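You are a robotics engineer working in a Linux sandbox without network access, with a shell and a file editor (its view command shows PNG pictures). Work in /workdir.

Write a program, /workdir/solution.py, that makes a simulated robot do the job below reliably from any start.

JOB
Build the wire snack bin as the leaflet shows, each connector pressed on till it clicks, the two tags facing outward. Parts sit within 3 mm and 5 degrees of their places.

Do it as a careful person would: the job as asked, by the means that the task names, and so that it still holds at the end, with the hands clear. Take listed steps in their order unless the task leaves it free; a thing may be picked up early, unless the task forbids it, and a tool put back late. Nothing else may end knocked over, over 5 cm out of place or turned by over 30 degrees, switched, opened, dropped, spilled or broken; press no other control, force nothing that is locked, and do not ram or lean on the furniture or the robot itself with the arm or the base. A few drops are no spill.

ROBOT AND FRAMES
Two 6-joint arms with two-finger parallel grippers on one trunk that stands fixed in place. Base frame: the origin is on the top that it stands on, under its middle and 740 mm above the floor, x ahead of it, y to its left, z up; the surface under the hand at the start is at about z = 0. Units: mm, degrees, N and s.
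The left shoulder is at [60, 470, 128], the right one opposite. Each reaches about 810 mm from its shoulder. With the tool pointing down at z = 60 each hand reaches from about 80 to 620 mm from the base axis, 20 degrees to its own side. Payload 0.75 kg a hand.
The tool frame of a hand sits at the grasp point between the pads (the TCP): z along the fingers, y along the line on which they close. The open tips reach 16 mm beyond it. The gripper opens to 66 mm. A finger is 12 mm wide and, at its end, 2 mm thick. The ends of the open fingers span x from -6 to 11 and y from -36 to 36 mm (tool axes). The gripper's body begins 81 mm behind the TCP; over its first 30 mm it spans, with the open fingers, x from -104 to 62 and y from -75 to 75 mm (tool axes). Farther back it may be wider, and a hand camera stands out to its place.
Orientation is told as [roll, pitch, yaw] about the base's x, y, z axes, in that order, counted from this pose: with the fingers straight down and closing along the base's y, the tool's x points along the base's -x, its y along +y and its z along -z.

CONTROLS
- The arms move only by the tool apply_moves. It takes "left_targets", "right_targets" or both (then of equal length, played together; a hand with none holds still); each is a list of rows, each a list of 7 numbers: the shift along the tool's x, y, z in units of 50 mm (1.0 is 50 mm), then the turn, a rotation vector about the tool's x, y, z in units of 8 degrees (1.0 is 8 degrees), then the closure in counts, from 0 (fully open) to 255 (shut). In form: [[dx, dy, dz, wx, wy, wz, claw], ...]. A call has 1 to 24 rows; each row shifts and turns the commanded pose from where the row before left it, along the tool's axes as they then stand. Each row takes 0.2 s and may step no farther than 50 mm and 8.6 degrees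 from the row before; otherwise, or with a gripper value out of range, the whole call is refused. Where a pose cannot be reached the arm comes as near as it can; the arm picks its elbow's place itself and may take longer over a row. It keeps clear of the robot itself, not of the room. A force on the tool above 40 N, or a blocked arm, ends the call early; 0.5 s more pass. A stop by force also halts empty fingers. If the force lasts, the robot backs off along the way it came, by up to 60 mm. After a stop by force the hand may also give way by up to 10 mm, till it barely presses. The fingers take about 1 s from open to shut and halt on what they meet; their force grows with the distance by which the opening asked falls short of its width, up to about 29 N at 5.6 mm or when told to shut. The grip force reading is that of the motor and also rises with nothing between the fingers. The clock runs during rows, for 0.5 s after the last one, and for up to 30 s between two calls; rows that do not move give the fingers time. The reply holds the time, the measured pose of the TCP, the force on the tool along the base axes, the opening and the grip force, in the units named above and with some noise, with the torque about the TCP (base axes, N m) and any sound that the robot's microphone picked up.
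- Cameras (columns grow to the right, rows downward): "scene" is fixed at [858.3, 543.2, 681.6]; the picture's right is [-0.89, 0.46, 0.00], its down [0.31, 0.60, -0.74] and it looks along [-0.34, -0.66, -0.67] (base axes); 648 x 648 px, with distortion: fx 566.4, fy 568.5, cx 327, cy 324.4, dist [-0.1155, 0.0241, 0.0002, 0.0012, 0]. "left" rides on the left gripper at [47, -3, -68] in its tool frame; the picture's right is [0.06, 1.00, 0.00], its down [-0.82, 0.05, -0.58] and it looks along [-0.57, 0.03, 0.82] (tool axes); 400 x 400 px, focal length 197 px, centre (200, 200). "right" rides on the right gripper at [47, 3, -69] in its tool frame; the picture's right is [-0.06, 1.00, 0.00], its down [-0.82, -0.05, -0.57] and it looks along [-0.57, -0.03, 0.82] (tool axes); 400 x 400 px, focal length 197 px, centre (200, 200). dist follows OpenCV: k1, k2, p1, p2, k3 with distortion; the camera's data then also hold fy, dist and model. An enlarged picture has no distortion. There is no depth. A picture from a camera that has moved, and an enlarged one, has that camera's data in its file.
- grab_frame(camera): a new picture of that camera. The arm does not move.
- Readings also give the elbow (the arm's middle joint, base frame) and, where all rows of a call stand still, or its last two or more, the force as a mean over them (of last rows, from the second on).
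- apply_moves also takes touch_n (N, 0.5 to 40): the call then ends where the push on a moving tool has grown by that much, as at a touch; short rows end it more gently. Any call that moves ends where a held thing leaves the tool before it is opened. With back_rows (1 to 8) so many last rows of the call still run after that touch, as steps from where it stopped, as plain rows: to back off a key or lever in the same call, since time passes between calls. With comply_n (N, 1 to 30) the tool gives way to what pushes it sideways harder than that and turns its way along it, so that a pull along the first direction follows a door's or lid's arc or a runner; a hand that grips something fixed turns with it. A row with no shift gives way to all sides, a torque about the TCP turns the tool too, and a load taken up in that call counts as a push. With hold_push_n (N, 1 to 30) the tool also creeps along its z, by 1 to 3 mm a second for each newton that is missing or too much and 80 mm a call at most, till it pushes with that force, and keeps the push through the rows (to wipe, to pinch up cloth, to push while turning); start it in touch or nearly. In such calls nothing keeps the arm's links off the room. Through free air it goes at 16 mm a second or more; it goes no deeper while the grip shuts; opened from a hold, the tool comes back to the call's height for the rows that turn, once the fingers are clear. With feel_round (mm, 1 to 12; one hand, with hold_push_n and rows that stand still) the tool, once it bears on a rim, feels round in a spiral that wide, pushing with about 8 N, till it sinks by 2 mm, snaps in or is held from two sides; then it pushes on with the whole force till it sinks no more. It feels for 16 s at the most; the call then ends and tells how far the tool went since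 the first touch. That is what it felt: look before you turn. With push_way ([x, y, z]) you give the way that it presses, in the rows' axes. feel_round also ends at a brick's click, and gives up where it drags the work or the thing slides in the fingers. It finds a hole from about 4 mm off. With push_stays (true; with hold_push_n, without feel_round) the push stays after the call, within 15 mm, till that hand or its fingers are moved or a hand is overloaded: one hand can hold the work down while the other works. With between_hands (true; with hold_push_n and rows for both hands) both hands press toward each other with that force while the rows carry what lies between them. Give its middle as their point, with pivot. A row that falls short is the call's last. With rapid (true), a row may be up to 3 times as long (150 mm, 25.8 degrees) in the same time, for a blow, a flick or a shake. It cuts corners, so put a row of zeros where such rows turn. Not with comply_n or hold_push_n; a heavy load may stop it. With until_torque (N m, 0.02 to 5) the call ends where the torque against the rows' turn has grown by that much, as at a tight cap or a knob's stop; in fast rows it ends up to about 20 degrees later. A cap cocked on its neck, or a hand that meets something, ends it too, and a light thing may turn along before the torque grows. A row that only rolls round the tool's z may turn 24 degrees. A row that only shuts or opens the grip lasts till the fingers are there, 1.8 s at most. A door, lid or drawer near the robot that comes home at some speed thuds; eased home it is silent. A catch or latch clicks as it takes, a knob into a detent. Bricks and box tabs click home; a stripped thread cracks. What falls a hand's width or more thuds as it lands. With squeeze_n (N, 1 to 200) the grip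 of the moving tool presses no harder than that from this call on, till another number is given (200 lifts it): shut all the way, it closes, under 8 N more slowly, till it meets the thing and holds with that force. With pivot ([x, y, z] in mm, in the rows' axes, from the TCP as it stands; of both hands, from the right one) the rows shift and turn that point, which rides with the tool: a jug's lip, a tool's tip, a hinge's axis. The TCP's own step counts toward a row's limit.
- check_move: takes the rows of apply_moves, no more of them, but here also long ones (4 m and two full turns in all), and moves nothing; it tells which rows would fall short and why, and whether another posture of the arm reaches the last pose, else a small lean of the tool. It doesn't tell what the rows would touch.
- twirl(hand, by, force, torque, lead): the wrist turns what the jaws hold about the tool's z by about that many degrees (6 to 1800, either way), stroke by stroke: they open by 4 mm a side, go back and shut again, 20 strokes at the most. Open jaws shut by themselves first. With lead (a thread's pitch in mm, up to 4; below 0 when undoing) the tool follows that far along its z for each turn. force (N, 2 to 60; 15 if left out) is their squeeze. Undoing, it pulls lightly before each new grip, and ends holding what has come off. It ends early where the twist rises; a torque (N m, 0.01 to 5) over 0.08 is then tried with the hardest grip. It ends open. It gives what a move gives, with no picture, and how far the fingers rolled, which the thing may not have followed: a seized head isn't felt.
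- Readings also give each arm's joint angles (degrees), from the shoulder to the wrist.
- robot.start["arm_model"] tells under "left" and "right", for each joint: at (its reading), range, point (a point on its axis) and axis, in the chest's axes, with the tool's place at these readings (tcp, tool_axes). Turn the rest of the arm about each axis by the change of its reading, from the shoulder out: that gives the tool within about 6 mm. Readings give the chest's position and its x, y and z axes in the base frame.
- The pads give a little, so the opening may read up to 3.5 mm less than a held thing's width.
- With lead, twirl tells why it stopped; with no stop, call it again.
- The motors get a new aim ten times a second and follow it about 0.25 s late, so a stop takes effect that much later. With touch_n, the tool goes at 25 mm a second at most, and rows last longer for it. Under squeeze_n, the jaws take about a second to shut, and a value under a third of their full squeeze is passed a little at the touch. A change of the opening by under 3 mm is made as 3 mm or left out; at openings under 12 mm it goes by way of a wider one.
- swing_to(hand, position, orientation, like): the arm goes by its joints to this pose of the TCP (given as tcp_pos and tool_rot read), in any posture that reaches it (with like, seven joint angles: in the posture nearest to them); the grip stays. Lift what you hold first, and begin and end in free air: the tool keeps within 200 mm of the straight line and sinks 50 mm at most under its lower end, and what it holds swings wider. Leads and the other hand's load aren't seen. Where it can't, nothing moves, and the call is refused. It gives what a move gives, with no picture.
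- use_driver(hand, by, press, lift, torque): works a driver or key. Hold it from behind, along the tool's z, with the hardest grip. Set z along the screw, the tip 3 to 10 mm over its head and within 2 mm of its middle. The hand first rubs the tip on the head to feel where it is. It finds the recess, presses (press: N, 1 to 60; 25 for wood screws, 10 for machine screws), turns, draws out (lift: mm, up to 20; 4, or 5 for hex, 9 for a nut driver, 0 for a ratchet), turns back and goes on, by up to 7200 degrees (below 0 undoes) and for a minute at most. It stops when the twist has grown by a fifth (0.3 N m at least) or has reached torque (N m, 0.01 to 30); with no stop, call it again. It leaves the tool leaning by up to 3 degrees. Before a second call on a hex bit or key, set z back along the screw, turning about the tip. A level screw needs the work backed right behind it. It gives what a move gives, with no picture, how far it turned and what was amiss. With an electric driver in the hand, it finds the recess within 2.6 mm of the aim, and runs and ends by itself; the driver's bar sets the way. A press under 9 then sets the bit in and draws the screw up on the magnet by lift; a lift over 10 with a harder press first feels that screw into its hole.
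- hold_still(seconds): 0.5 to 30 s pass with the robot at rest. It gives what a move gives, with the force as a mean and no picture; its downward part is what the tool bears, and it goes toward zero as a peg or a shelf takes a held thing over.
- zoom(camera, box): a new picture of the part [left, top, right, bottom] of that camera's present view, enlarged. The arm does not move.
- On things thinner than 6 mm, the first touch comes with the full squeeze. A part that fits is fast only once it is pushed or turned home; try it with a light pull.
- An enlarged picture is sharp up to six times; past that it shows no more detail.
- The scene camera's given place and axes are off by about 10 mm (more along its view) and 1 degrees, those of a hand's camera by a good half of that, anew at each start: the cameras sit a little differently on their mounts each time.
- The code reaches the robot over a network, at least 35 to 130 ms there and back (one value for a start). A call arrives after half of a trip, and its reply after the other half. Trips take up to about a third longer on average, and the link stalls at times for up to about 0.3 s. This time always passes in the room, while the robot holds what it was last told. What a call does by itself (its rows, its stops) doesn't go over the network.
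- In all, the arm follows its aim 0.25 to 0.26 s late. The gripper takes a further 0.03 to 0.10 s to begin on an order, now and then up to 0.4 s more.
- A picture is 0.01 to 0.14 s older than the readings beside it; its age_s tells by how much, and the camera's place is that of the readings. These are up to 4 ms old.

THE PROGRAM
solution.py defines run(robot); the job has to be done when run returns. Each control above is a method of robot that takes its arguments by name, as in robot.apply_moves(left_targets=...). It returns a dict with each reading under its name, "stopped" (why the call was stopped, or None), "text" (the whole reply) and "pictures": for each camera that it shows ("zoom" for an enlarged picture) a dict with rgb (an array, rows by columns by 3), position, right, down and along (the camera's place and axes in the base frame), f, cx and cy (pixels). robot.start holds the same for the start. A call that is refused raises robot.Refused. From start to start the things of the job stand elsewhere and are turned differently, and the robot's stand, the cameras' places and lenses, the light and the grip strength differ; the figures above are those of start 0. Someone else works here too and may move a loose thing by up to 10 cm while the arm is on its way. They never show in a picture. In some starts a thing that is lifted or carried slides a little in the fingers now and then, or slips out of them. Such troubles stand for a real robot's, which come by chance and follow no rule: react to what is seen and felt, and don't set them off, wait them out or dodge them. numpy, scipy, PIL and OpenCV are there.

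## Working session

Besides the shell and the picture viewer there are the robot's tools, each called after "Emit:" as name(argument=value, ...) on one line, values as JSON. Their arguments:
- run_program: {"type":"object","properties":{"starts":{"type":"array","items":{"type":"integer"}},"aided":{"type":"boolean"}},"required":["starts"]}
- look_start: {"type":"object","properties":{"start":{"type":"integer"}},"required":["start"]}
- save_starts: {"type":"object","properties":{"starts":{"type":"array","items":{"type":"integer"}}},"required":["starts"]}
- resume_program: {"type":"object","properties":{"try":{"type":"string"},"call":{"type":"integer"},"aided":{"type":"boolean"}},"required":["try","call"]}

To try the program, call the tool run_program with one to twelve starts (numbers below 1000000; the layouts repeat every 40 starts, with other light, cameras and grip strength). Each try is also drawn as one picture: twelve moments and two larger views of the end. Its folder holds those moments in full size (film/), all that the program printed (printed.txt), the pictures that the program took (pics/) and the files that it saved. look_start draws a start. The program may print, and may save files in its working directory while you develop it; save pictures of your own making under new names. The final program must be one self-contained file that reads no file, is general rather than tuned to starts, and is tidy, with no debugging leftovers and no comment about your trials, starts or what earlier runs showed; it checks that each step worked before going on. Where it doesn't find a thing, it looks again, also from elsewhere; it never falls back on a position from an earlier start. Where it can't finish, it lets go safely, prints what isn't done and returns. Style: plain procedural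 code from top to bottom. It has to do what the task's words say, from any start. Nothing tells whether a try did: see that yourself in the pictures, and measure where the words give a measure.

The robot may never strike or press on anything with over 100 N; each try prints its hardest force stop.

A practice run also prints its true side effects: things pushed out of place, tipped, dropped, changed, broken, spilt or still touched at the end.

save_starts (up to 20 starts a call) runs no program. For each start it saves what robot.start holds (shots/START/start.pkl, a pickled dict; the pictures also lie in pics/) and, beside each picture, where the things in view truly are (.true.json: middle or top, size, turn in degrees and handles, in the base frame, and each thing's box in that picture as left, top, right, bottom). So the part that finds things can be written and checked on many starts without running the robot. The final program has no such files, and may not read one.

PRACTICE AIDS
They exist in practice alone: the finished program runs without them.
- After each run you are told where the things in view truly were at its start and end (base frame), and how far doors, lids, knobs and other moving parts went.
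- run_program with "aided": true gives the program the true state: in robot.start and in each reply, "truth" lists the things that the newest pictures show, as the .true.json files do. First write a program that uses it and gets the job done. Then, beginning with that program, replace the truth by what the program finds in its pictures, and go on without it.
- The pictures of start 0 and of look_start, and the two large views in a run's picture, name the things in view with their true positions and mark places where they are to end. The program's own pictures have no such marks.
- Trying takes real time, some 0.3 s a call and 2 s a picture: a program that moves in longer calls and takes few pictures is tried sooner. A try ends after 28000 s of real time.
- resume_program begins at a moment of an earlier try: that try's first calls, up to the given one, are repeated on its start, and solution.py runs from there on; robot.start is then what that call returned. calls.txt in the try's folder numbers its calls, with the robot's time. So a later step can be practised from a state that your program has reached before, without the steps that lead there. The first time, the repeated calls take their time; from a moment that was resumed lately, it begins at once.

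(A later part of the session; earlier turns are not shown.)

```bash
cd /workdir && cat src/d_see.py src/e_path.py
```

```text
# ------------------------------------------------------------------ pictures

WORK_MIDDLE, WORK_HALF = np.array([480.0, 30.0, 0.0]), np.array([260.0, 540.0])  # the table within reach
TURNS = 12  # directions in which lines are looked for
DARK = math.log(55 + 12)  # a wire does not show against anything darker
RESTING = (15, 15, 0.6, 0.2, 0.2, 8)  # doubt (mm, degrees) about the pose of a thing that stands on the table
LOOSE = (15, 15, 15, 15, 15, 15)


def eye_of(room, camera):
    return room.scene_pose if camera == "scene" else room.arms[camera].tool @ room.arms[camera].mount


def new_view(room, camera, picture):
    """A picture with its camera's true pose, and the robot as it stood in it."""
    rgb = cv2.GaussianBlur(picture["rgb"].astype(np.float32), (0, 0), 0.7)
    T = eye_of(room, camera)
    robot = np.vstack([arm_balls(side, arm.q, hand_balls(arm.width)) for side, arm in room.arms.items()])
    robot = robot[length(robot[:, :3] - T[:3, 3]) > robot[:, 3] + 8]
    view = SimpleNamespace(camera=camera, rgb=rgb, logs=np.log(rgb + 12), gray=np.log(rgb.mean(axis=2) + 12),
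                           taken_at=T, pose=T, doubt=np.array([1, 1, 1, 0.1, 0.1, 0.1]) * (2 if camera == "scene" else 1), f=picture["f"],
                           centre=np.array([picture["cx"], picture["cy"]]) - 0.5, size=len(rgb), robot=robot, maps={})
    if camera not in room.white:
        room.white[camera] = table_colour(view)
    view.white = room.white[camera]
    return view


def look(room, camera, middle, half):
    """An enlarged picture of what lies within `half` mm of a point."""
    lens = room.lenses[camera]
    local = carry(inverse(eye_of(room, camera)), middle)
    slope = local[:2] / max(local[2], 1)
    size, bend = len(lens["rgb"]), 1 + lens.get("dist", [0])[0] * min(slope @ slope, 1)
    reach = round(np.clip(lens["f"] * half * (1 + slope @ slope) / length(local), size / 12 + 0.5, size / 2 - 1))
    x, y = np.clip([lens["cx"], lens["cy"]] + lens["f"] * slope * bend, reach, size - reach).round().astype(int).tolist()
    reply = room.robot.zoom(camera=camera, box=[x - reach, y - reach, x + reach, y + reach])
    return new_view(room, camera, reply["pictures"]["zoom"])


def table_colour(view):
    """The colour in which this camera shows the white table."""
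    pixels = np.stack(np.meshgrid(*[np.linspace(2, view.size - 3, 50)] * 2), axis=-1)
    on_table = (np.abs(spot_at(view, pixels, 0) - WORK_MIDDLE)[..., :2] < 0.8 * WORK_HALF).all(axis=-1)
    colours = sample(view.rgb, pixels)[on_table | (on_table.sum() < 50)]
    return np.median(colours[colours.min(axis=1) >= np.percentile(colours.min(axis=1), 55)], axis=0)


def project(view, points):
    """Pixels of base-frame points, and how many pixels a mm spans there."""
    local = carry(inverse(view.pose), points)
    scale = view.f / np.maximum(local[..., 2], 1.0)
    return view.centre + local[..., :2] * scale[..., None], scale


def sample(image, pixels):
    return cv2.remap(image, pixels.astype(np.float32), None, cv2.INTER_LINEAR, borderMode=cv2.BORDER_REPLICATE)


def depths(solids, eye, rays, shrink=0.0):
    """How far along each ray from the eye each solid begins; infinite where the ray misses it."""
    poses, halves, is_round = solids
    halves = halves[:, None] - shrink
    start, ray = carry(inverse(poses), eye)[:, None], rays @ poses[:, :3, :3] + 1e-9
    near, far = (-np.sign(ray) * halves - start) / ray, (np.sign(ray) * halves - start) / ray
    start, ray = start[is_round, :, :2], ray[is_round, :, :2]
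    a, b = (ray ** 2).sum(-1), (ray * start).sum(-1)
    root = np.sqrt(np.maximum(b * b - a * ((start ** 2).sum(-1) - halves[is_round, :, 0] ** 2), 0))
    near[is_round, :, :2], far[is_round, :, :2] = ((-b - root) / a)[..., None], ((-b + root) / a)[..., None]
    near = np.maximum(np.maximum(near[..., 0], near[..., 1]), np.maximum(near[..., 2], 0))
    return np.where(near + 1e-3 < np.minimum(np.minimum(far[..., 0], far[..., 1]), far[..., 2]), near, np.inf)


def free_sight(eye, rays, solids, balls):
    """How far the eye sees along each ray before a solid or a ball is in the way."""
    to_ball = balls[:, :3] - eye
    ahead = to_ball @ rays.T
    grazed = (ahead > 0) & ((to_ball ** 2).sum(-1)[:, None] - ahead ** 2 < (balls[:, 3:] + 1.5) ** 2)
    return np.minimum(depths(solids, eye, rays, 0.6).min(axis=0), np.where(grazed, ahead, np.inf).min(axis=0))


def in_sight(eye, points, solids, balls):
    return free_sight(eye, unit(points - eye), solids, balls) > length(points - eye) - 1.5


def rays_through(view, pixels):
    local = np.concatenate([(pixels - view.centre) / view.f, np.ones(pixels.shape[:-1] + (1,))], axis=-1)
    return unit(local) @ view.pose[:3, :3].T


def spot_at(view, pixels, height):
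    """Where the rays through the pixels come down to that height."""
    rays = rays_through(view, pixels)
    return view.pose[:3, 3] + rays * ((height - view.pose[2, 3]) / np.minimum(rays[..., 2], -1e-3))[..., None]


def facing(eye, marks):
    """Which marks face the eye; marks of an outline count only where they are one."""
    toward = unit(eye[..., None, :] - marks[:, AT])
    a, b = (marks[:, FACE_A] * toward).sum(-1), (marks[:, FACE_B] * toward).sum(-1)
    flat = (marks[:, FACE_A] == marks[:, FACE_B]).all(axis=1)
    edge = np.where(marks[:, OUTLINE] > 0, a * b < 0, np.maximum(a, b) > np.where(flat, 0.3, 0.05))
    return (edge | (marks[:, RADIUS] > 0)) & (np.abs((marks[:, ALONG] * toward).sum(-1)) < 0.95)


def visible(view, marks, solids):
    pixels, _ = project(view, marks[:, AT])
    eye = view.pose[:3, 3]
    shown = facing(eye, marks) & (pixels > 4).all(axis=1) & (pixels < view.size - 5).all(axis=1)
    shown &= (marks[:, AT] - eye) @ view.pose[:3, 2] > 25
    if shown.any():
        shown[shown] = in_sight(eye, marks[shown, AT], solids, view.robot)
    return shown


def wire_picture(view, wires):
    """For each pixel that a wire covers, how many pixels a mm spans on the nearest one."""
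    stops = wires[:, None, :3] + np.linspace(0, 1, 6)[:, None] * (wires[:, None, 3:6] - wires[:, None, :3])
    pieces = np.stack([stops[:, :-1], stops[:, 1:]], axis=2).reshape(-1, 2, 3)
    ends, scale = project(view, pieces)
    aside = unit(ends[:, 1] - ends[:, 0])[:, None, ::-1] * [1, -1] * (np.repeat(wires[:, 6], 5)[:, None] * scale)[..., None]
    corners = np.concatenate([ends + aside, (ends - aside)[:, ::-1]], axis=1)
    shown = (scale.max(axis=1) < view.f / 20) & (corners.max(axis=1) > 0).all(axis=1) & (corners.min(axis=1) < view.size).all(axis=1)
    picture = np.zeros((view.size, view.size), np.float32)
    for piece in sorted(np.flatnonzero(shown), key=lambda piece: scale[piece, 0]):
        cv2.fillConvexPoly(picture, (16 * corners[piece]).astype(np.int32), float(scale[piece].mean()), shift=4)
    return picture


def lines_at(view, marks):
    """The marks in a picture: pixels, pixels for a mm, directions along, directions across (outward at an edge)."""
    pixels, scale = project(view, marks[:, AT])
    along = unit(project(view, marks[:, AT] + marks[:, ALONG])[0] - pixels)
    across = along[:, ::-1] * [1, -1]
    outward = project(view, marks[:, AT] + marks[:, FACE_A] + marks[:, FACE_B])[0] - pixels
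    return pixels, scale, along, across * np.where((across * outward).sum(1) < 0, -1, 1)[:, None]


def open_sides(view, marks, wires, reach):
    """On which sides a mark could show: no other wire is in front of it or within the reach of the search, and
    beside a wire it is light enough. An edge minds only the wires in front."""
    pixels, scale, _, across = lines_at(view, marks)
    away = (marks[:, RADIUS] * scale + 1.6)[:, None] + np.outer(0.6 * reach * scale, np.linspace(0, 1, 5))
    spots = np.round(pixels[:, None] + np.multiply.outer([-1, 1], away[..., None] * across[:, None])).reshape(-1, 5, 2)
    covered, light = (sample(image, spots).reshape(2, -1, 5).max(axis=2) for image in (wires, view.gray))
    in_front = sample(wires, np.round(pixels[None]))[0] * (view.f / scale - 14) < view.f
    return np.where(marks[:, RADIUS] > 0, (covered == 0) & (light > DARK) & in_front, (covered <= 0.97 * scale).all(axis=0))


def tint(view, word):
    """How much each pixel has the colour of that tag; above 0.5 it is the tag's."""
    if word not in view.maps:
        red, green, blue = np.moveaxis(view.rgb / view.white, 2, 0)
        if word == "sweet":
            strength = (red + blue - 2 * green) / (0.3 + 0.7 * red) / 0.4
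        else:
            strength = 0.5 + ((green - blue) / (0.6 + 0.4 * green) - 0.25) / 0.16
        view.maps[word] = np.clip(strength, 0, 1).astype(np.float32)
    return view.maps[word]


def measure(view, marks, sides, reach, word):
    """Looks across each mark for its wire or edge. Gives the pixels found, the directions across and which count."""
    pixels, scale, along, across = lines_at(view, marks)
    shares = np.linspace(-1, 1, 25)
    span = np.maximum(reach * scale, 1.5)[:, None]
    gap = np.maximum(np.maximum(0.2 * scale, 0.8)[:, None], span / 12)

    def rise(image, offset):
        line = pixels[:, None] + across[:, None] * (span * shares + offset)[..., None]
        beside, step = (along * np.maximum(0.6 * scale, 1)[:, None])[:, None], (across * gap)[:, None]
        return sum(sample(image, line + k * beside + step) - sample(image, line + k * beside - step)
                   for k in (-1, 0, 1)) / 3

    if word:
        strength = np.maximum(-rise(tint(view, word), 0), 0) / 3
    else:
        half = np.maximum(marks[:, RADIUS] * scale, 1.0)[:, None]
        flanks = np.maximum([-rise(view.gray, -half), rise(view.gray, half)], 0)
        dark = np.sqrt(np.where(sides[..., None], flanks, flanks[::-1]).prod(axis=0))
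        strength = np.where(marks[:, RADIUS, None] > 0, dark, length(rise(view.logs, 0)) / 1.7)
    best = np.argmax(np.sqrt(strength) * np.exp(-0.4 * shares ** 2), axis=1)
    rows, peak = np.arange(len(best)), np.clip(best, 1, len(shares) - 2)
    for _ in range(3):
        peak = np.clip(peak + np.argmax([strength[rows, peak + k] for k in (-1, 0, 1)], axis=0) - 1, 1, len(shares) - 2)
    before, top, after = (strength[rows, peak + k] for k in (-1, 0, 1))
    fraction = np.clip(0.5 * (before - after) / np.minimum(before - 2 * top + after, -1e-9), -1, 1)
    found = pixels + across * span * (shares[peak] + fraction / 12)[:, None]
    return found, across, (top > 0.045) & (top >= before) & (top >= after)


def marks_of(room, thing, apart_from=()):
    """The marks of a thing and of the grids fitted to it, in its own frame."""
    parts = [part for part in others(room, *apart_from) if part.base is thing and part.kind == "grid"]
    return np.vstack([thing.shape.marks] + [moved_marks(inverse(thing.pose) @ part.pose, part.shape.marks)
                                            for part in parts])


def observe(room, views, things, marks, reach):
    """What each view shows of each thing's marks."""
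    scene = others(room, *things) + list(things)
    solids = solids_of(scene, opaque_only=True)
    wires = np.vstack([moved_wires(thing.pose, thing.shape.wires) for thing in scene])
    sightings = []
    for v, view in enumerate(views):
        covered = wire_picture(view, wires)
        for t, thing in enumerate(things):
            placed = moved_marks(thing.pose, marks[t])
            shown = np.flatnonzero(visible(view, placed, solids))
            sides = open_sides(view, placed[shown], covered, reach) if len(shown) else np.zeros((2, 0), bool)
            shown, sides = shown[sides.any(axis=0)], sides[:, sides.any(axis=0)]
            if len(shown):
                found, across, counts = measure(view, placed[shown], sides, reach, thing.word)
                sightings.append(SimpleNamespace(view=v, thing=t, points=marks[t][shown, AT], found=found,
                                                 across=across, counts=counts))
    return sightings


def fit(room, views, things, doubts, reaches=(4, 2, 1), anchor=None):
    """Moves the things, and the cameras as far as their poses are in doubt, till the marks lie on what the
    views show. The camera `anchor` stays. Gives for each thing how many marks show and which share fits."""
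    marks = [marks_of(room, thing, things) for thing in things]
    doubts = list(doubts) + [view.doubt * (0.2 if view.camera == anchor else 1) for view in views]
    stiffness = ((np.array(doubts) * TO_RADIANS) ** -2).ravel()
    first_poses = [thing.pose for thing in things]
    steps = np.array([np.zeros(6)] * len(things) + [step_of(inverse(view.taken_at) @ view.pose) for view in views])
    for reach in reaches:
        sightings = observe(room, views, things, marks, reach)
        for _ in range(4):
            H, b = np.diag(stiffness), -stiffness * steps.ravel()
            for seen in sightings:
                view, M = views[seen.view], inverse(views[seen.view].pose) @ things[seen.thing].pose
                local = carry(M, seen.points)
                scale = view.f / local[:, 2]
                error = ((seen.found - view.centre - local[:, :2] * scale[:, None]) * seen.across).sum(1)
                pull = np.c_[seen.across, -(seen.across * local[:, :2]).sum(1) / local[:, 2]] * scale[:, None]
                own = pull @ M[:3, :3]
                J = np.c_[own, np.cross(seen.points, own), -pull, -np.cross(local, pull)]
                weight = seen.counts / (1 + (error / np.maximum(0.45 * reach * scale, 0.6)) ** 2) ** 2
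                weight /= np.maximum(0.4, 0.3 * scale) ** 2
                at = np.r_[6 * seen.thing + np.arange(6), 6 * (len(things) + seen.view) + np.arange(6)]
                H[np.ix_(at, at)] += J.T @ (J * weight[:, None])
                b[at] += J.T @ (weight * error)
                seen.fits = seen.counts & (np.abs(error) < np.maximum(0.55 * scale, 0.7))
            steps += np.linalg.solve(H, b).reshape(-1, 6)
            for t, thing in sorted(enumerate(things), key=lambda pair: pair[1].base is not None):
                move_thing(room, thing, first_poses[t] @ nudge(steps[t]))
            for view, step in zip(views, steps[len(things):]):
                view.pose = view.taken_at @ nudge(step)
    fits = [np.concatenate([[]] + [seen.fits for seen in sightings if seen.thing == t]) for t in range(len(things))]
    return [(len(each), each.sum() / max(len(each), 1)) for each in fits]


# ------------------------------------------------------------------ searching a picture


def line_maps(view, wires, scale):
    """For each direction, how strongly a dark wire (or else an edge) runs through or near each pixel."""
    key = (wires, round(2 * math.log2(scale)))
    if key not in view.maps:
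        blur = max((1.2 if wires else 0.7) * scale, 0.6)
        image = cv2.GaussianBlur(view.gray if wires else view.logs, (0, 0), blur)
        orders = ((2, 0), (1, 1), (0, 2)) if wires else ((1, 0), (0, 1))
        slopes = [cv2.Sobel(image, cv2.CV_32F, *order) for order in orders]
        power = []
        for angle in np.arange(TURNS) * math.pi / TURNS:
            x, y = -math.sin(angle), math.cos(angle)
            if wires:
                power.append((x * x * slopes[0] + 2 * x * y * slopes[1] + y * y * slopes[2]) * (blur ** 2 + 1) / 0.5)
            else:
                power.append(np.sqrt(cv2.transform((x * slopes[0] + y * slopes[1]) ** 2, np.ones((1, 3))))
                             * math.hypot(blur, 1) / 1.6)
        maps = []
        for k in range(TURNS):
            lines = np.clip(power[k] - np.abs(power[k - TURNS // 2]), 0, 1)
            lines = cv2.GaussianBlur(lines, (0, 0), max(scale, 0.7))
            maps.append((lines - 0.7 * cv2.blur(lines, (int(20 * scale) | 1,) * 2)).astype(np.float16))
        view.maps[key] = np.array(maps)
    return view.maps[key]


def line_strength(view, maps, points, directions):
    pixels, _ = project(view, points)
    way = np.round(bearing(project(view, points + directions)[0] - pixels) * TURNS / 180).astype(int) % TURNS
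    inside = ((pixels > 0) & (pixels < view.size - 1)).all(axis=-1)
    column, row = np.moveaxis(np.clip(np.round(pixels), 0, view.size - 1).astype(int), -1, 0)
    return maps[way, row, column].astype(np.float32) * inside


def best_pose(room, views, thing, poses):
    """The one among nearby poses at which the thing's marks meet the most lines."""
    solids, marks = solids_of(others(room, thing), opaque_only=True), thing.shape.marks
    total = np.zeros(len(poses))
    for view in views:
        eye = view.pose[:3, 3]
        shown = facing(carry(inverse(poses), eye), marks) & in_sight(eye, carry(thing.pose, marks[:, AT]), solids, view.robot)
        maps = line_maps(view, thing.kind == "grid", project(view, thing.pose[:3, 3])[1])
        directions = marks[:, ALONG] @ np.swapaxes(poses[:, :3, :3], 1, 2)
        total += (line_strength(view, maps, carry(poses, marks[:, AT]), directions) * shown).sum(axis=1)
    return poses[np.argmax(total)]


def align(room, views, thing, reach=9.0):
    """Slides each picture till the thing's marks meet the most lines."""
    marks = moved_marks(thing.pose, marks_of(room, thing))
    x, y = every(*[np.arange(-reach, reach + 0.1, 0.75)] * 2)
    for view in views:
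        shown = marks[visible(view, marks, solids_of(room.things, opaque_only=True))]
        slides, total = np.c_[x, y] @ view.pose[:3, :2].T, np.zeros(len(x))
        for wires in set(shown[:, RADIUS] > 0):
            some = shown[(shown[:, RADIUS] > 0) == wires]
            maps = line_maps(view, wires, np.median(project(view, some[:, AT])[1]))
            total += line_strength(view, maps, some[:, AT] - slides[:, None], some[:, ALONG]).sum(axis=1)
        view.pose = pose(p=slides[np.argmax((total + 1) * (1 - 0.012 * np.hypot(x, y)))]) @ view.pose


def locate(room, views, thing, doubt=RESTING):
    """Finds a thing that is a few millimetres from where it is thought to be, in the first camera's frame."""
    align(room, views, thing)
    return fit(room, views, [thing], [doubt], (3, 2, 1.2), views[0].camera)[0]


def sweep(view, marks, stances, middle, half, step, count):
    """Slides the marks, in each of the given stances, over a part of the table; gives the best poses."""
    cells = np.ceil(np.array(half) / step).astype(int)
    pad = math.ceil(length(marks[:, AT]).max() / step) + 1
    x, y = (middle[i] + step * np.arange(-cells[i] - pad, cells[i] + pad + 1) for i in range(2))
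    table = np.stack([*np.meshgrid(x, y, indexing="ij"), np.zeros((len(x), len(y)))], axis=-1)
    scale = project(view, np.array([middle[0], middle[1], 0]))[1]
    layers, scores = {}, []
    for stance in stances:
        placed = moved_marks(stance, marks)
        placed = placed[facing(view.pose[:3, 3] - [middle[0], middle[1], 0], placed)]
        heights = np.round(placed[:, 2] / step).astype(int)
        ways = np.round(placed[:, ALONG] * np.where(placed[:, ALONG] @ [1, 0.01, 3] < 0, -4, 4)[:, None]).astype(int)
        total = np.zeros(2 * cells + 1, np.float32)
        for (i, k), height, way, radius in zip(np.round(placed[:, :2] / step).astype(int) + pad, heights, ways,
                                               placed[:, RADIUS]):
            key = (bool(radius > 0), height, *way)
            if key not in layers:
                layers[key] = line_strength(view, line_maps(view, key[0], scale), table + height * step * EZ, way / 4)
            total += layers[key][i:i + total.shape[0], k:k + total.shape[1]]
        scores.append(total / max(len(placed), 1))
    scores, found = np.array(scores), []
    spots = table[pad:-pad, pad:-pad]
    for _ in range(count):
        stance, i, k = np.unravel_index(np.argmax(scores), scores.shape)
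        found.append(shift(*spots[i, k]) @ stances[stance])
        scores[:, length(spots - spots[i, k]) < 8 * step] = -1
    return found

# ------------------------------------------------------------------ ways through the air


def other_arm(room, arm):
    return room.arms["left" if arm.side == "right" else "right"]


def bulk(arm):
    """The hand and what it holds, as balls in the tool frame."""
    if arm.held is None:
        return hand_balls(max(arm.width, arm.opening))
    return np.vstack([hand_balls(arm.width), moved_balls(arm.grip, arm.held.shape.balls)])


def clearance(room, arm, q, hand, leave_out=(), with_other_arm=True):
    """The least gap between the arm, at each of the joint angles q, and everything else."""
    balls = arm_balls(arm.side, q, hand)
    gap = gaps(solids_of(others(room, arm.held, *leave_out)), balls)
    if with_other_arm:
        other = other_arm(room, arm)
        theirs = arm_balls(other.side, other.q, hand_balls(other.width))
        between = (cdist(balls.reshape(-1, 4)[:, :3], theirs[:, :3]) - theirs[:, 3]).min(axis=1)
        gap = np.minimum(gap, between.reshape(gap.shape) - balls[..., 3])
    return gap.min(axis=-1)


def lifted(room, side, q):
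    """q itself and postures above it or nearer to the shoulder, to be passed on the way."""
    T = forward(side, q)
    inward = unit((SHOULDER[side] - T[:3, 3]) * [1, 1, 0])
    steps = [up * EZ + back * inward for up, back in ((50, 0), (40, 60), (130, 0), (130, 80))]
    options = np.vstack([joints_for(side, pose(p=steps) @ T, q), q + np.outer([15, 32], [0, -1, 0.3, 0, 0, 0])])
    return [q] + list(options[np.isfinite(posture_cost(options))])


def spare_room(room, arm, route, hand):
    """By how much the route keeps the distance that is asked of it, and its least gap."""
    path = [route[0]]
    for a, b in zip(route, route[1:]):
        path += list(np.linspace(a, b, 2 + int(np.abs(b - a) @ [10, 10, 8, 4, 4, 2.5] / 14))[1:])
    path = np.array(path)
    gap = clearance(room, arm, path, hand)
    gone = np.r_[0, np.cumsum(length(np.diff(forward(arm.side, path)[:, :3, 3], axis=0)))]
    asked = np.minimum(np.minimum(gap[0] + 0.2 * gone, gap[-1] + 0.2 * (gone[-1] - gone)) - 3, room.margin)
    return (gap - asked).min(), gap.min() - min(gap[0], gap[-1], 12)


def travel(room, arm, goal, opening=0.0):
    """Takes the arm to the joint angles `goal`, clear of everything; it arrives with the fingers that far open."""
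    arm.opening = min(arm.opening, opening)
    hand, start = bulk(arm), arm.q
    if np.isnan(goal).any() or clearance(room, arm, goal, hand) < -1.5:
        raise Setback(f"there is no room for the {arm.side} arm")
    routes = [[start, a, b, goal] for a in lifted(room, arm.side, start) for b in lifted(room, arm.side, goal)]
    routes.sort(key=lambda route: (np.abs(np.diff(route, axis=0)) @ [1, 1, 1, 0.2, 0.2, 0.1]).sum())
    for _ in range(120):
        route = routes[room.chance.integers(len(routes))][:4]
        share = room.chance.uniform(0.1, 0.9, 6)
        detour = route[1] + share * (route[2] - route[1]) + room.chance.normal(0, [12, 12, 12, 25, 20, 30])
        routes.append([start, route[1], np.clip(detour, JOINT_LOW, JOINT_HIGH), route[-1 if len(route) < 4 else 2], goal])
    best = (-10.0, None)
    for route in routes:
        spare, least = spare_room(room, arm, route, hand)
        if spare > best[0] and least > -3.5:
            best = (spare, route)
        if best[0] >= 0:
            break
    if best[1] is None:
        raise Setback(f"there is no free way for the {arm.side} arm")
    route = [q for q, before in zip(best[1][1:], best[1]) if np.abs(q - before).max() > 1e-6]
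    log("travel", arm.side, len(route), "spare", best[0], "goal", goal, brief(forward(arm.side, goal)))
    follow(room, arm, route, keep=0)
    if arm.opening < opening and arm.held is None:
        set_fingers(room, arm, opening)


def camera_at(point, heading, slant, roll, distance):
    """A camera that looks at the point from that distance, `slant` from straight down."""
    R = about(2, heading) @ about(1, -np.asarray(slant)) @ np.array([-EY, -EX, -EZ]).T @ about(2, roll)
    return pose(R @ about(0, -12), point - R[..., 2] * np.asarray(distance)[..., None])


def viewpoints(room, arm, point, near, far, count=900):
    """Joint angles, in free air, from which the hand's camera has the point in sight."""
    heading, slant, roll, distance = room.chance.uniform([-90, 10, -130, near], [90, 65, 130, far], (count, 4)).T
    eyes = camera_at(point, bearing(point - SHOULDER[arm.side]) + heading, slant, roll, distance)
    q = joints_for(arm.side, eyes @ inverse(arm.mount))
    q = q[posture_cost(q) < 1.5][:250]
    return q[clearance(room, arm, q, hand_balls(FULL_OPENING)) > room.margin + 5] if len(q) else q


def park(room, arm):
    """Takes the arm to its own side, from where its camera sees the middle of the table."""
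    place = np.array([350, -500 * SIGN[arm.side], 290])
    goal = joints_for(arm.side, tool_pose(place, 68 * SIGN[arm.side], 40))
    if np.abs(arm.q - goal).max() > 4:
        travel(room, arm, goal, FULL_OPENING)
```

```bash
cd /workdir && cat src/f_find.py src/g_survey.py
```

```text
# ------------------------------------------------------------------ finding the things

BIG = ("floor", "rack", "board", "leaflet")
TAG_STANCES = ([shift(z=z) @ spin(0, side) for z in (5.5, 14.5) for side in (-90, 90)] + [shift(z=30), shift(z=36)]
               + [shift(z=12) @ spin(0, -90 + lean) for lean in (-16, 16)])
CONNECTOR_STANCES = np.array([shift(z=10), shift(z=19)]
                             + [shift(z=16.5) @ spin(2, a) @ spin(0, 22) for a in range(0, 360, 45)])


def outlooks(room, middle, half):
    """Views of a part of the table: first from the scene camera, then from the hands."""
    yield look(room, "scene", middle, half)
    for arm in sorted(room.arms.values(), key=lambda arm: length(middle - SHOULDER[arm.side])):
        options = viewpoints(room, arm, middle, min(half + 100, 350), min(half + 220, 500))
        for q in options[:2] if arm.held is None else ():
            park(room, other_arm(room, arm))
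            travel(room, arm, q, FULL_OPENING)
            yield look(room, arm.side, middle, half)


def search(room, view, thing, turns, middle, half, heights=(0,), doubt=RESTING):
    """Tries a big thing at its likeliest places in a view and leaves it at the best; gives how well it fits."""
    marks = marks_of(room, thing)
    if len(marks) > 300:
        marks = marks[(marks[:, RADIUS] != 1) & ((marks[:, RADIUS] == 0) | (marks[:, 2] > 70) | (marks[:, 2] < 3))]
    stances = [shift(z=z) @ spin(2, turned) for turned in turns for z in heights]
    tried = []
    taken = solids_of([other for other in others(room, thing) if other.base is None and other.kind in BIG])
    for rank, T in enumerate(sweep(view, marks[::1 + len(marks) // 200], stances, middle, half, 2.5, 5)):
        move_thing(room, thing, T)
        shown, share = fit(room, [view], [thing], [doubt], (5, 3, 1.5))[0]
        has_room = gaps(taken, np.r_[T[:2, 3], 40, 0]) > 39
        tried.append((has_room * shown * share ** 2 * (1 - 0.04 * rank), share * min(shown / 40, 1), thing.pose))
    log("search", thing.kind, view.camera, [(round(n), s, brief(T)[[0, 1, 2, 5]]) for n, s, T in tried[:3]])
    _, share, T = max(tried, key=lambda each: each[0])
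    move_thing(room, thing, T)
    return share


def find_big(room, thing, turns, middle, half, enough, **how):
    for view in outlooks(room, middle, max(half) + 60):
        if search(room, view, thing, turns, middle, half, **how) > enough:
            return view
    raise Setback(f"the {thing.kind} is not to be seen")


def lower_onto(room, thing, eye):
    """One picture leaves the distance open: the thing goes along the line of sight till it rests on something."""
    sight = thing.pose[:3, 3] - eye
    poses = pose(p=np.outer(np.arange(2, 45, 0.5) - thing.pose[2, 3], sight / sight[2])) @ thing.pose
    supports = solids_of(things_of(room, "board") + things_of(room, "rack"))
    supports = [column[supports[0][:, 2, 3] < BOARD_TOP] for column in supports]
    thing.pose = poses[np.argmax(gaps(supports, moved_balls(poses, thing.shape.balls)).min(axis=1) > -0.7)]


def fit_connector(room, views, connector, doubt, anchor=None):
    """Fits first its rims, then the turn of its slots."""
    fit(room, views, [connector], [(*doubt[:5], 0.1)], (6, 3, 1.5), anchor)
    connector.pose = best_pose(room, views, connector, connector.pose @ spin(2, np.arange(-45, 45, 2.0)))
    return fit(room, views, [connector], [(*doubt[:5], 3)], (1.5, 1), anchor)[0]


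def is_grey(view, connector):
    """Whether the top is plain grey all over."""
    face = carry(connector.pose, [(x, y, 10) for x in (-8, 0, 8) for y in (-8, 0, 8)])
    colours = sample(view.rgb, project(view, face)[0][None])[0] / view.white
    shade = np.sort(colours.mean(axis=1))
    return 0.15 < shade[4] < 0.95 and shade[7] < 1.3 * shade[2] and np.median(np.ptp(colours, axis=1)) < 0.3 * shade[4]


def find_connectors(room, view, middle, half):
    """Adds the loose connectors that a view shows and that are not known yet."""
    marks = SHAPES["connector"].marks
    rims = marks[(marks[:, FACE_A] != marks[:, FACE_B]).any(axis=1)]
    for T in sweep(view, rims, CONNECTOR_STANCES, middle, half, 1.6, 24):
        known = others(room, *things_of(room, "board"), *things_of(room, "rack"), *things_of(room, "tag"))
        if len(things_of(room, "connector")) < 6 and gaps(solids_of(known), np.r_[T[:2, 3], 19, 0]) > 8:
            connector = new_thing("connector", T)
            if is_grey(view, connector):
                shown, share = fit_connector(room, [view], connector, (5, 5, 1.5, 5, 5))
                lower_onto(room, connector, view.pose[:3, 3])
                log("connector?", shown, share, brief(connector.pose))
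                if shown > 35 and share > 0.62:
                    room.things.append(connector)


def body_and_ink(view, word, scale):
    """Where a picture shows the tag, and how much like lettering it looks there."""
    if (word, "ink") not in view.maps:
        coloured, kernel = (tint(view, word) > 0.5).astype(np.uint8), np.ones((int(3.5 * scale) | 1,) * 2, np.uint8)
        body = cv2.morphologyEx(coloured, cv2.MORPH_CLOSE, kernel, iterations=3)
        shade = view.logs.mean(axis=2)
        strokes = cv2.morphologyEx(shade, cv2.MORPH_CLOSE, kernel) - cv2.morphologyEx(shade, cv2.MORPH_OPEN, kernel)
        ink = cv2.blur(np.clip((strokes - 0.06) / 0.1, 0, 1) * cv2.erode(body, kernel), kernel.shape)
        view.maps[word, "ink"] = body, ink
    return view.maps[word, "ink"]


def tag_scores(room, views, tag, poses):
    """How well the tag's outline and lettering, at each of the poses, agree with the views."""
    boxes = tag.shape.solids + [LETTERING]
    solids = [(poses[:, None] @ np.array([box.pose for box in boxes])).reshape(-1, 4, 4),
              np.tile([box.half for box in boxes], (len(poses), 1)), np.zeros(4 * len(poses), bool)]
    total = np.zeros(len(poses))
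    for view in views:
        middle, scale = project(view, np.median(poses[:, :3, 3], axis=0))
        pixels = middle + scale * np.stack(np.meshgrid(*[np.linspace(-39, 39, 32)] * 2), axis=-1)
        body, ink = body_and_ink(view, tag.word, scale)
        body, ink = sample(body, pixels).ravel() > 0, sample(ink, pixels).ravel()
        eye, rays = view.pose[:3, 3], rays_through(view, pixels.reshape(-1, 2))
        free = np.where(body, np.inf, free_sight(eye, rays, solids_of(others(room, tag), opaque_only=True), view.robot))
        own = depths(solids, eye, rays).reshape(len(poses), 4, -1)
        hit = own[:, :3].min(axis=1) < free
        letters = hit & body & (own[:, 3] < own[:, :3].min(axis=1))
        total += ((hit & body).sum(1) + 1 + letters @ (2 * ink - 0.8)) / ((hit | body).sum(1) + 1)
    return total / len(views)


def patches(view, word):
    """Pixels in the middle of the patches that have the tag's colour and about its size, largest first."""
    _, _, stats, _ = cv2.connectedComponentsWithStats((tint(view, word) > 0.5).astype(np.uint8))
    middles = stats[1:, :2] + stats[1:, 2:4] / 2
    spots = spot_at(view, middles, 20)
    areas = stats[1:, 4] / project(view, spots)[1] ** 2
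    fitting = (areas > 200) & (areas < 3200) & (np.abs(spots - WORK_MIDDLE)[:, :2] < WORK_HALF + 40).all(axis=1)
    return middles[fitting][np.argsort(-areas[fitting])]


def place_tag(room, views, tag, pixel, anchor=None):
    """Works out how the tag stands or lies whose middle the first view shows at that pixel."""
    poses = spin(2, np.arange(0, 360, 12.0))[:, None] @ np.array(TAG_STANCES)
    poses = poses.reshape(-1, 4, 4)
    poses[:, :3, 3] = spot_at(views[0], pixel, poses[:, 2, 3])
    scores, tried = tag_scores(room, views, tag, poses), []
    for _ in range(7):
        tag.pose = poses[np.argmax(scores)]
        scores[apart(tag.pose, poses)[1] < 30] = -1
        fit(room, views, [tag], [(8, 8, 8, 6, 6, 6)], (6, 3, 1.5), anchor)
        if len(views) == 1:
            lower_onto(room, tag, views[0].pose[:3, 3])
        tried.append((tag_scores(room, views, tag, tag.pose[None])[0], tag.pose))
    log("tag?", tag.word, [(s, brief(T)) for s, T in sorted(tried, key=lambda pair: -pair[0])[:3]])
    score, tag.pose = max(tried, key=lambda pair: pair[0])
    return score


def find_tag(room, view, word):
    """Adds the tag, if the view shows it."""
    for pixel in patches(view, word)[:3]:
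        spot, tag = spot_at(view, pixel, 20), new_thing("tag", np.eye(4), word)
        close = look(room, view.camera, spot, 60)
        if place_tag(room, [close], tag, project(close, spot)[0]) > 0.66:
            room.things.append(tag)
            return

# ------------------------------------------------------------------ taking stock and calibrating


def add_thing(room, kind, T=np.eye(4), base=None):
    room.things.append(new_thing(kind, T, base=base))
    return room.things[-1]


def level_scene(room, view, things):
    """Corrects the scene camera's height and tilt by things that stand on the table."""
    if view.camera == "scene":
        view.doubt = np.array([12, 12, 16, 1, 1, 1])
        fit(room, [view], things, [RESTING] * len(things), (5, 3, 1.5))
        room.scene_pose = view.pose


def survey(room):
    """Clears the view and finds the floor, the rack of grids, the leaflet and the board."""
    for arm in room.arms.values():
        resync(room, arm)
        place = np.r_[arm.tool[:2, 3], 340]
        raised = joints_for(arm.side, tool_pose(place, bearing(place - SHOULDER[arm.side]), 35), arm.q)
        follow(room, arm, [np.r_[raised[:5], arm.q[5]]] if np.isfinite(raised).all() else [], keep=0)
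        park(room, arm)
    room.floor = add_thing(room, "floor")
    view = find_big(room, room.floor, np.arange(0, 180, 2), WORK_MIDDLE, WORK_HALF, 0.75, doubt=(30, 30, 30, 2, 2, 8))
    room.floor.pose = pose(about(2, bearing(room.floor.pose[:3, 0])),
                           spot_at(view, project(view, room.floor.pose[:3, 3])[0], 0))
    level_scene(room, view, [room.floor])
    room.rack = add_thing(room, "rack")
    for slot in RACK_SLOTS:
        add_thing(room, "grid", slot, room.rack)
    view = find_big(room, room.rack, np.arange(-90, 90, 2), WORK_MIDDLE, WORK_HALF, 0.62)
    level_scene(room, view, [room.floor, room.rack])
    find_big(room, add_thing(room, "leaflet"), np.arange(-45, 45), np.array([280, 30, 100]), (160, 400), 0.5,
             doubt=(15, 15, 2, 0.3, 2, 5))
    find_big(room, add_thing(room, "board"), np.arange(0, 360, 2), WORK_MIDDLE, WORK_HALF, 0.2)


def solve_calibration(room, sightings, first_floor):
    """Finds the joints' offsets, the cameras' mounts and the floor's place that explain all sightings of it."""
    feet = np.c_[FEET, np.zeros(len(FEET))]
    doubt = np.array([20, 20, 1.5] + [1.5, 1.5, 1.5, 3, 3, 3, 5, 5, 5, 0.5, 0.5, 0.5] * 2)

    def unpack(x):
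        return (shift(x[0], x[1]) @ first_floor @ spin(2, x[2]),
                {side: (own[:6], room.arms[side].told_mount @ nudge(own[6:] * TO_RADIANS))
                 for side, own in zip(SIDES, x[3:].reshape(2, 12))})

    def errors(x):
        floor, arms = unpack(x)
        listed = [0.8 * x / doubt]
        for side, reading, seen in sightings:
            expected = carry(inverse(forward(side, reading + arms[side][0]) @ arms[side][1]) @ floor, feet)
            listed.append(((unit(expected) - unit(carry(seen, feet))) * length(expected)[:, None]).ravel())
        return np.concatenate(listed)

    solution = least_squares(errors, room.calibration, loss="soft_l1", f_scale=1.5, x_scale=doubt, ftol=1e-5)
    room.calibration = solution.x
    floor, arms = unpack(solution.x)
    for side, arm in room.arms.items():
        arm.q = arm.q - arm.offset + arms[side][0]
        arm.offset, arm.mount = arms[side]
        arm.tool = forward(side, arm.q)
    change = floor @ inverse(room.floor.pose)
    room.scene_pose = change @ room.scene_pose
    for thing in room.things:
        thing.pose = change @ thing.pose
    return np.sqrt((solution.fun[len(doubt):].reshape(len(sightings), -1) ** 2).mean(axis=1))


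def calibrate(room):
    """Each hand's camera looks at the floor from postures as unlike each other as may be."""
    sightings, floor, first_floor = [], room.floor, room.floor.pose
    for arm in room.arms.values():
        options = viewpoints(room, arm, floor.pose[:3, 3], 200, 430, 3000)
        visited, seen_before = [], len(sightings)
        while len(sightings) < seen_before + 9:
            if len(visited) == min(15, len(options)):
                raise Setback(f"the {arm.side} hand's camera does not find the floor")
            novelty = cdist(options * [2, 1.5, 1.5, 1, 1, 0.6], np.array(visited or [arm.q]) * [2, 1.5, 1.5, 1, 1, 0.6])
            visited.append(options[np.argmax(novelty.min(axis=1)) if visited else np.argmin(novelty)])
            travel(room, arm, visited[-1], FULL_OPENING)
            known = floor.pose
            view = look(room, arm.side, known[:3, 3], 190)
            share = search(room, view, floor, bearing(known[:3, 0]) + np.arange(-8, 9, 2), known[:3, 3], (55, 55),
                           heights=(-16, -8, 0, 8, 16), doubt=(30, 30, 30, 5, 5, 8))
            seen, floor.pose = inverse(view.taken_at) @ floor.pose, known
            log('cal share', share)
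            if share > 0.84:
                sightings.append((arm.side, arm.q - arm.offset, seen))
                misfit = solve_calibration(room, sightings, first_floor)
                log("calibration", arm.side, misfit * 10, brief(floor.pose))
        park(room, arm)
    log("calibrated", room.calibration)


def find_small_things(room):
    """Looks for the connectors and tags that are not known, first round the board, then all over."""
    areas = [(things_of(room, "board")[0].pose[:3, 3], 210)]
    areas += [(WORK_MIDDLE + y * EY, 240) for y in (0, -380, 380)]
    views = [(outlooks(room, middle, half), middle, half) for middle, half in areas]
    for _, (outlook, middle, half) in itertools.product(range(3), views):
        words = [word for word in WORDS if all(tag.word != word for tag in things_of(room, "tag"))]
        if not words and len(things_of(room, "connector")) == 6:
            return
        view = next(outlook, None)
        if view is not None and len(things_of(room, "connector")) < 6:
            find_connectors(room, view, middle, (half, half))
        for word in words if view is not None else ():
            find_tag(room, view, word)


def new_room(robot):
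    start = robot.start
    room = SimpleNamespace(robot=robot, arms={side: new_arm(start, side) for side in SIDES}, lenses=start["pictures"],
                           scene_pose=camera_pose(start["pictures"]["scene"]), white={}, calibration=np.zeros(27),
                           things=[], seats=SEATS, grasps={}, floor=None, rack=None, prepared=False, floor_placed=False, clicks=0, margin=45.0, unrest=0.0,
                           chance=np.random.default_rng(0))
    take_in(room, start)
    return room
```

```bash
cd /workdir && cat src/h_plan.py
```

```text
# ------------------------------------------------------------------ choosing grasps
# A part gets to its seat by a chain of holds (an arm and a grasp). From one hold to the next it is
# handed over in the air or put down on the table.

LIFT, HOVER, BACK_OFF, PRESS_GAP = 34.0, 22.0, 45.0, 8.0
PAD = 6.5  # from the TCP to the middle of the pads
DROP = {"grid": 0.0, "connector": 6.0, "tag": 3.0}  # how far above its seat a part is let go


def grasp(R, point, depth, opening, width, cost=0.0, sink=0.0):
    """Both ways round of the pinch that has the tool's point (0, 0, depth) at `point` of the part.
    The hand goes `sink` deeper if nothing holds it up."""
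    return [(pose(R @ about(2, flip), point) @ shift(z=-depth), opening, width, cost, sink) for flip in (0, 180)]


def grid_grasps():
    """In the grid's plane the fingers reach past the frame and pinch a thin wire.
    Square to it they pinch the frame, with one fingertip in a cell."""
    ways = []
    for edge in about(1, (0, 90, 180, 270)):
        for x, tilt in itertools.product((-33.6, -11.2, 11.2, 33.6), range(-60, 61, 15)):
            ways += grasp(edge @ about(1, tilt) @ TOOL_DOWN, edge @ (x, 0, 43), PAD, 22, 1.8,
                          abs(x) / 120 + (tilt / 90) ** 2)
        for x, tilt, face in itertools.product((-22.4, 0, 22.4), (-34, -17, 0, 17, 34), (-90, 90)):
            ways += grasp(edge @ about(0, face) @ about(1, tilt) @ TOOL_DOWN, edge @ (x, 0, 56), 15.2 + abs(tilt) / 9,
                          20, 3.0, 1.2 + abs(x) / 120 + (tilt / 50) ** 2, 5 + abs(tilt) / 17)
    return ways


def connector_grasps():
    """Across the body between its slots: from above, and from the side or from below if it has fallen over."""
    return [way for corner in (45, 135, 225, 315) for aside in (-12, 0, 12)
            for tilt in (0, 15, 28, 40, 50, 58, 90, 125, 145, 165, 180)
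            for way in grasp(about(2, corner + aside) @ about(1, -tilt) @ TOOL_DOWN, (0, 0, 3 * np.sign(90 - tilt)), 10,
                             48, 34.8, abs(aside) / 40 + min(tilt / 60, 1) ** 4)[:1 + (35 < tilt < 150)]]


def tag_grasps():
    """Across the bar's thickness; across the width, at the bar or in the middle; across the length."""
    ways = [way for x in (-12, 0, 12) for tilt in range(-75, 76, 15)
            for way in grasp(about(1, tilt) @ TOOL_DOWN, (x, 0, 15.5), 10, 24, 10, abs(x) / 60 + (tilt / 110) ** 2)]
    for lean in range(-30, 136, 15):
        R = about(0, lean) @ about(2, 90) @ TOOL_DOWN
        y = 3.5 - 6 * abs(R[2, 2]) if lean > 20 else 0
        ways += grasp(R, (0, y, 10.5 + 6 * abs(R[1, 2])), 16, 56, 43, 0.4)
        ways += grasp(R, (0, y, 0), 16, 56, 43, 0.3) if lean > 40 else []
    for swing in range(-45, 46, 15):
        ways += grasp(about(2, swing) @ about(0, -90), (0, 3.5 - 6 * abs(math.sin(math.radians(swing))), 0), 16, 54, 41, 0.5)
    return ways


def presses():
    """The shut fingers with their lowest corner a little above a point."""
    ways = []
    for heading, tilt, flip in itertools.product(range(0, 360, 10), range(6, 61, 6), (0, 180)):
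        corner = shift(6 if flip == 0 else -6, 0, 16)
        ways.append((tool_pose(PRESS_GAP * EZ, heading, tilt) @ spin(2, flip) @ inverse(corner), 0, 0, (tilt / 50) ** 2, 0))
    return ways


def meeting_costs(grasps):
    """For each grasp of the left hand and each of the right: the cost of handing over, and where to meet."""
    y, yaw, lean, roll = every((-60, 0, 60), (70, 90, 110, 250, 270, 290), (-25, 0, 25), range(0, 360, 30))
    meetings = pose(about(2, yaw) @ about(0, lean) @ about(1, roll), np.c_[np.full(len(y), 430), y, np.full(len(y), 290)])
    tools = meetings[:, None] @ grasps.pose
    left, right = (np.maximum(posture_cost(joints_for(side, tools)), posture_cost(joints_for(side, tools @ shift(z=-BACK_OFF))))
                   + np.where((tools[..., 2, 2] < 0.1) & (SIGN[side] * tools[..., 1, 2] > 0), 0, np.inf) for side in SIDES)
    best = np.array([np.argmin(column[:, None] + right, axis=0) for column in left.T])
    cost = left[best, np.arange(len(best))[:, None]] + right[best, np.arange(len(best))]
    hands = moved_balls(grasps.pose, grasps.hand)[:, ::2]
    for own, row in zip(hands, cost):
        theirs = hands[np.isfinite(row)]
        gap = (cdist(theirs.reshape(-1, 4)[:, :3], own[:, :3]) - own[:, 3]).min(axis=1).reshape(theirs.shape[:2]) - theirs[..., 3]
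        row[np.isfinite(row)] += crowding(gap.min(axis=1, initial=99) / 5)
    return cost, meetings[best]


def grasps_for(room, kind):
    """The grasps of a kind of part, or the presses; the palms are made bigger to keep their distance."""
    if kind not in room.grasps:
        listed = {"grid": grid_grasps, "connector": connector_grasps, "tag": tag_grasps, "press": presses}[kind]()
        poses, openings, widths, costs, sinks = map(np.array, zip(*listed))
        hands = np.array([hand_balls(opening) for opening in openings])
        hands[:, -len(PALM):, 3] += 12 if kind == "press" else 5
        grasps = SimpleNamespace(pose=poses, opening=openings, width=widths, cost=costs, sink=sinks, hand=hands)
        if kind != "press":
            far_away = shift(1000, 0, 1000)
            palms = moved_balls(far_away @ poses, hands[:, -len(PALM):])
            grasps.cost[gaps(solids_of([new_thing(kind, far_away)]), palms).min(axis=1) < 0] = np.inf
            grasps.swap, grasps.meeting = meeting_costs(grasps)
        room.grasps[kind] = grasps
    return room.grasps[kind]


def crowding(gap):
    """The cost of working with so small a gap."""
    return np.where(gap > 0.8, 2 * np.maximum(1 - gap / 7, 0) ** 2, np.inf)


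def ways_at(tools, rise):
    """The tool's poses at a part, lifted from there and backed off from there."""
    return np.stack([tools, shift(z=rise) @ tools, tools @ shift(z=-BACK_OFF)])


def reach_costs(side, tools, rise):
    q = joints_for(side, ways_at(tools, rise))
    cost = posture_cost(q)
    return np.where(np.abs(q - q[0]).max(axis=(0, -1)) < 45, 0.7 * cost[0] + 0.3 * cost.max(axis=0), np.inf)


def best_hold(room, grasps, places, rise, leave_out=(), limit=np.inf):
    """The cheapest of the grasps that serves at all these places: its cost, the arm and its number."""
    tools, best = np.array(places)[:, None] @ grasps.pose, (limit, None, None)
    for arm in room.arms.values():
        cost = reach_costs(arm.side, tools, rise).max(axis=0) + grasps.cost
        cost += room.chance.uniform(0, room.unrest, len(cost))
        for some in np.array_split(np.argsort(cost), len(cost) // 12):
            some = some[cost[some] < best[0]]
            if len(some):
                q = joints_for(arm.side, ways_at(tools[:, some], rise))
                total = cost[some] + crowding(clearance(room, arm, q, grasps.hand[some], leave_out, False).min(axis=(0, 1)))
                if total.min() < best[0]:
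                    best = (total.min(), arm, some[np.argmin(total)])
    return best


def rests_for(room, thing):
    """Where a connector or a tag may wait for another grasp: on a free part of the table, a connector also on a
    free seat. Gives pairs of a pose and the seat, if it is one."""
    if thing.kind == "grid":
        return []
    step, turns, lying = (30, (0, 30, 60), shift(z=10)) if thing.kind == "connector" else \
        (45, range(0, 360, 30), shift(z=5.5) @ spin(0, -90))
    x, y = every(range(290, 590, step), range(-240, 480, step))
    around = solids_of(others(room, thing))
    free = np.all([gaps(around, np.c_[x, y, 0 * x + z, 0 * x], table=False) > 42 for z in (8, 70)], axis=0)
    rests = [(shift(*spot) @ spin(2, turned) @ lying, None) for spot in np.c_[x, y][free] for turned in turns]
    return rests + [(shift(z=DROP[thing.kind]) @ room.floor.pose @ seat.place, seat) for seat in room.seats
                    if seat.kind == thing.kind == "connector" and part_on(room, seat) is None]


def cheapest_chain(cost, swap, sources, sinks):
    """The nodes of the cheapest chain, and its cost. The first nodes are the holds, the others the places."""
    count = len(swap)
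    places, holds = np.nonzero(np.isfinite(cost))
    left, right = np.nonzero(np.isfinite(swap))
    graph = coo_matrix((np.r_[cost[places, holds] + 0.8, swap[left, right] + 1.5],
                        (np.r_[places + 2 * count, left], np.r_[holds, right + count])), shape=(len(cost) + 2 * count,) * 2)
    totals, before, _ = dijkstra(graph.tocsr(), False, sources, return_predecessors=True, min_only=True)
    nodes = [sinks[np.argmin(totals[sinks])]]
    while before[nodes[0]] >= 0:
        nodes.insert(0, before[nodes[0]])
    return nodes, totals[nodes[-1]]


def clear_chain(room, thing, grasps, places, rises, sources, sinks):
    """The cheapest chain whose holds have room at their places. Room is worked out only where a chain leads."""
    count, tools = len(grasps.pose), places[:, None] @ grasps.pose
    cost = np.array([np.hstack([reach_costs(side, row, rise) + grasps.cost for side in SIDES])
                     for row, rise in zip(tools, rises)])
    cost += room.chance.uniform(0, room.unrest, cost.shape)
    swap, checked = grasps.swap + room.chance.uniform(0, room.unrest, grasps.swap.shape), set()
    while True:
        nodes, total = cheapest_chain(cost, swap, sources, 2 * count + sinks)
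        visits = {(max(pair) - 2 * count, min(pair) // count) for pair in zip(nodes, nodes[1:]) if max(pair) >= 2 * count}
        if visits <= checked:
            return nodes, total
        for place, hand in visits - checked:
            row = cost[place, hand * count:(hand + 1) * count]
            fair = np.isfinite(row)
            q = joints_for(SIDES[hand], ways_at(tools[place, fair], rises[place]))
            row[fair] += crowding(clearance(room, room.arms[SIDES[hand]], q, grasps.hand[fair], [thing], False).min(axis=0))
        checked |= visits


def hold_of(grasps, arm, number):
    return SimpleNamespace(arm=arm, tool=grasps.pose[number], opening=grasps.opening[number],
                           width=grasps.width[number], sink=grasps.sink[number])


def plan(room, thing, seat):
    """The next step on the cheapest way of bringing the thing to its seat."""
    grasps, holder = SimpleNamespace(**vars(grasps_for(room, thing.kind))), holder_of(room, thing)
    arms, count, drop = list(room.arms.values()), len(grasps.pose), DROP[thing.kind]
    goals = [(T, seat) for T in shift(z=drop) @ room.floor.pose @ seat.place @ thing.shape.alike]
    source = 2 * count + len(goals)
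    if holder:
        nearest = np.argmin(sum(apart(grasps.pose, inverse(holder.grip))) + grasps.cost)
        grasps.pose = grasps.pose.copy()
        grasps.pose[nearest] = inverse(holder.grip)
        source = nearest + count * arms.index(holder)
    stops = goals + [(thing.pose, None)] * (holder is None)
    for with_rests in (False, True):
        stops += rests_for(room, thing) if with_rests else []
        rises = [HOVER - drop] * len(goals) + [LIFT] * (len(stops) - len(goals))
        nodes, total = clear_chain(room, thing, grasps, np.array([T for T, _ in stops]), rises, [source], np.arange(len(goals)))
        if total < (3.0 if holder else 4.5):
            break
    log("plan", thing.kind, "cost", total, "of", len(stops), [(SIDES[n // count], int(n % count), brief(grasps.pose[n % count])) if n < 2 * count else brief(stops[n - 2 * count][0]) for n in nodes])
    if not np.isfinite(total):
        raise Setback(f"no grasp brings the {thing.kind} to its place")
    step, *later = [hold_of(grasps, arms[node // count], node % count) for node in nodes if node < 2 * count]
    step.total = total
    if holder is None:
        step.action = "pick"
    elif nodes[1] < 2 * count:
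        step.action, step.next = "hand over", later[0]
        step.place = grasps.meeting[min(nodes[:2]), max(nodes[:2]) - count]
    else:
        step.place, step.seat = stops[nodes[1] - 2 * count]
        step.action = "fit" if step.seat else "put down"
    return step


def beside_bin(room):
    return [thing for thing in others(room, room.floor) if thing.seat is None]


def building_cost(room, T, limit):
    """How hard the seats are to reach with the floor at T; it stops counting at the limit."""
    parts = [new_thing(seat.kind, T @ seat.place) for seat in SEATS]
    around, total = beside_bin(room) + [new_thing("floor", T)], 0.0
    for number in sorted(range(len(parts)), key=lambda number: -abs(parts[number].pose[0, 3] - 470)):
        trial, part = SimpleNamespace(**{**vars(room), "things": around + parts[:number]}), parts[number]
        cost, arm, _ = best_hold(trial, grasps_for(room, part.kind), [shift(z=DROP[part.kind]) @ part.pose],
                                 HOVER - DROP[part.kind], limit=math.sqrt(limit - total))
        if arm is None:
            return np.inf
        total += cost ** 2
    return total


def place_for_floor(room):
    """Where the floor is to stand for the work, and which way its front is to be."""
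    start = room.floor.pose
    x, y, turned = every(range(-90, 61, 15), range(-60, 61, 20), range(-60, 61, 12))
    goals = pose(about(2, turned) @ start[:3, :3], start[:3, 3] + np.c_[x, y, 0 * x])
    far = np.hypot(x, y)
    effort = 3 * (far + np.abs(turned) > 0) + far / 20 + np.abs(turned) / 12 + 15 * ((far > 45) | (np.abs(turned) > 25))
    solids, feet = solids_of(beside_bin(room)), room.floor.shape.balls
    flips = spin(2, (0,) if any(thing.seat for thing in room.things) else (0, 180))
    least_gap = min(gaps(solids, moved_balls(start, feet), table=False).min() - 1, 12)
    best = (200.0, None, None)
    for number in np.argsort(effort):
        way = np.array([blend(start, goals[number], share) for share in (0.25, 0.5, 0.75, 1)])
        if effort[number] < best[0] and gaps(solids, moved_balls(way, feet), table=False).min() > least_gap:
            for flip in flips:
                cost = effort[number] + building_cost(room, goals[number] @ flip, best[0] - effort[number])
                if cost < best[0]:
                    best = (cost, goals[number], flip)
    if best[1] is None:
        raise Setback("there is no place at which the hands reach all of the bin")
    log("floor place", best[0], step_of(inverse(start) @ best[1]) / TO_RADIANS, brief(best[1] @ best[2]))
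    return best[1:]
```

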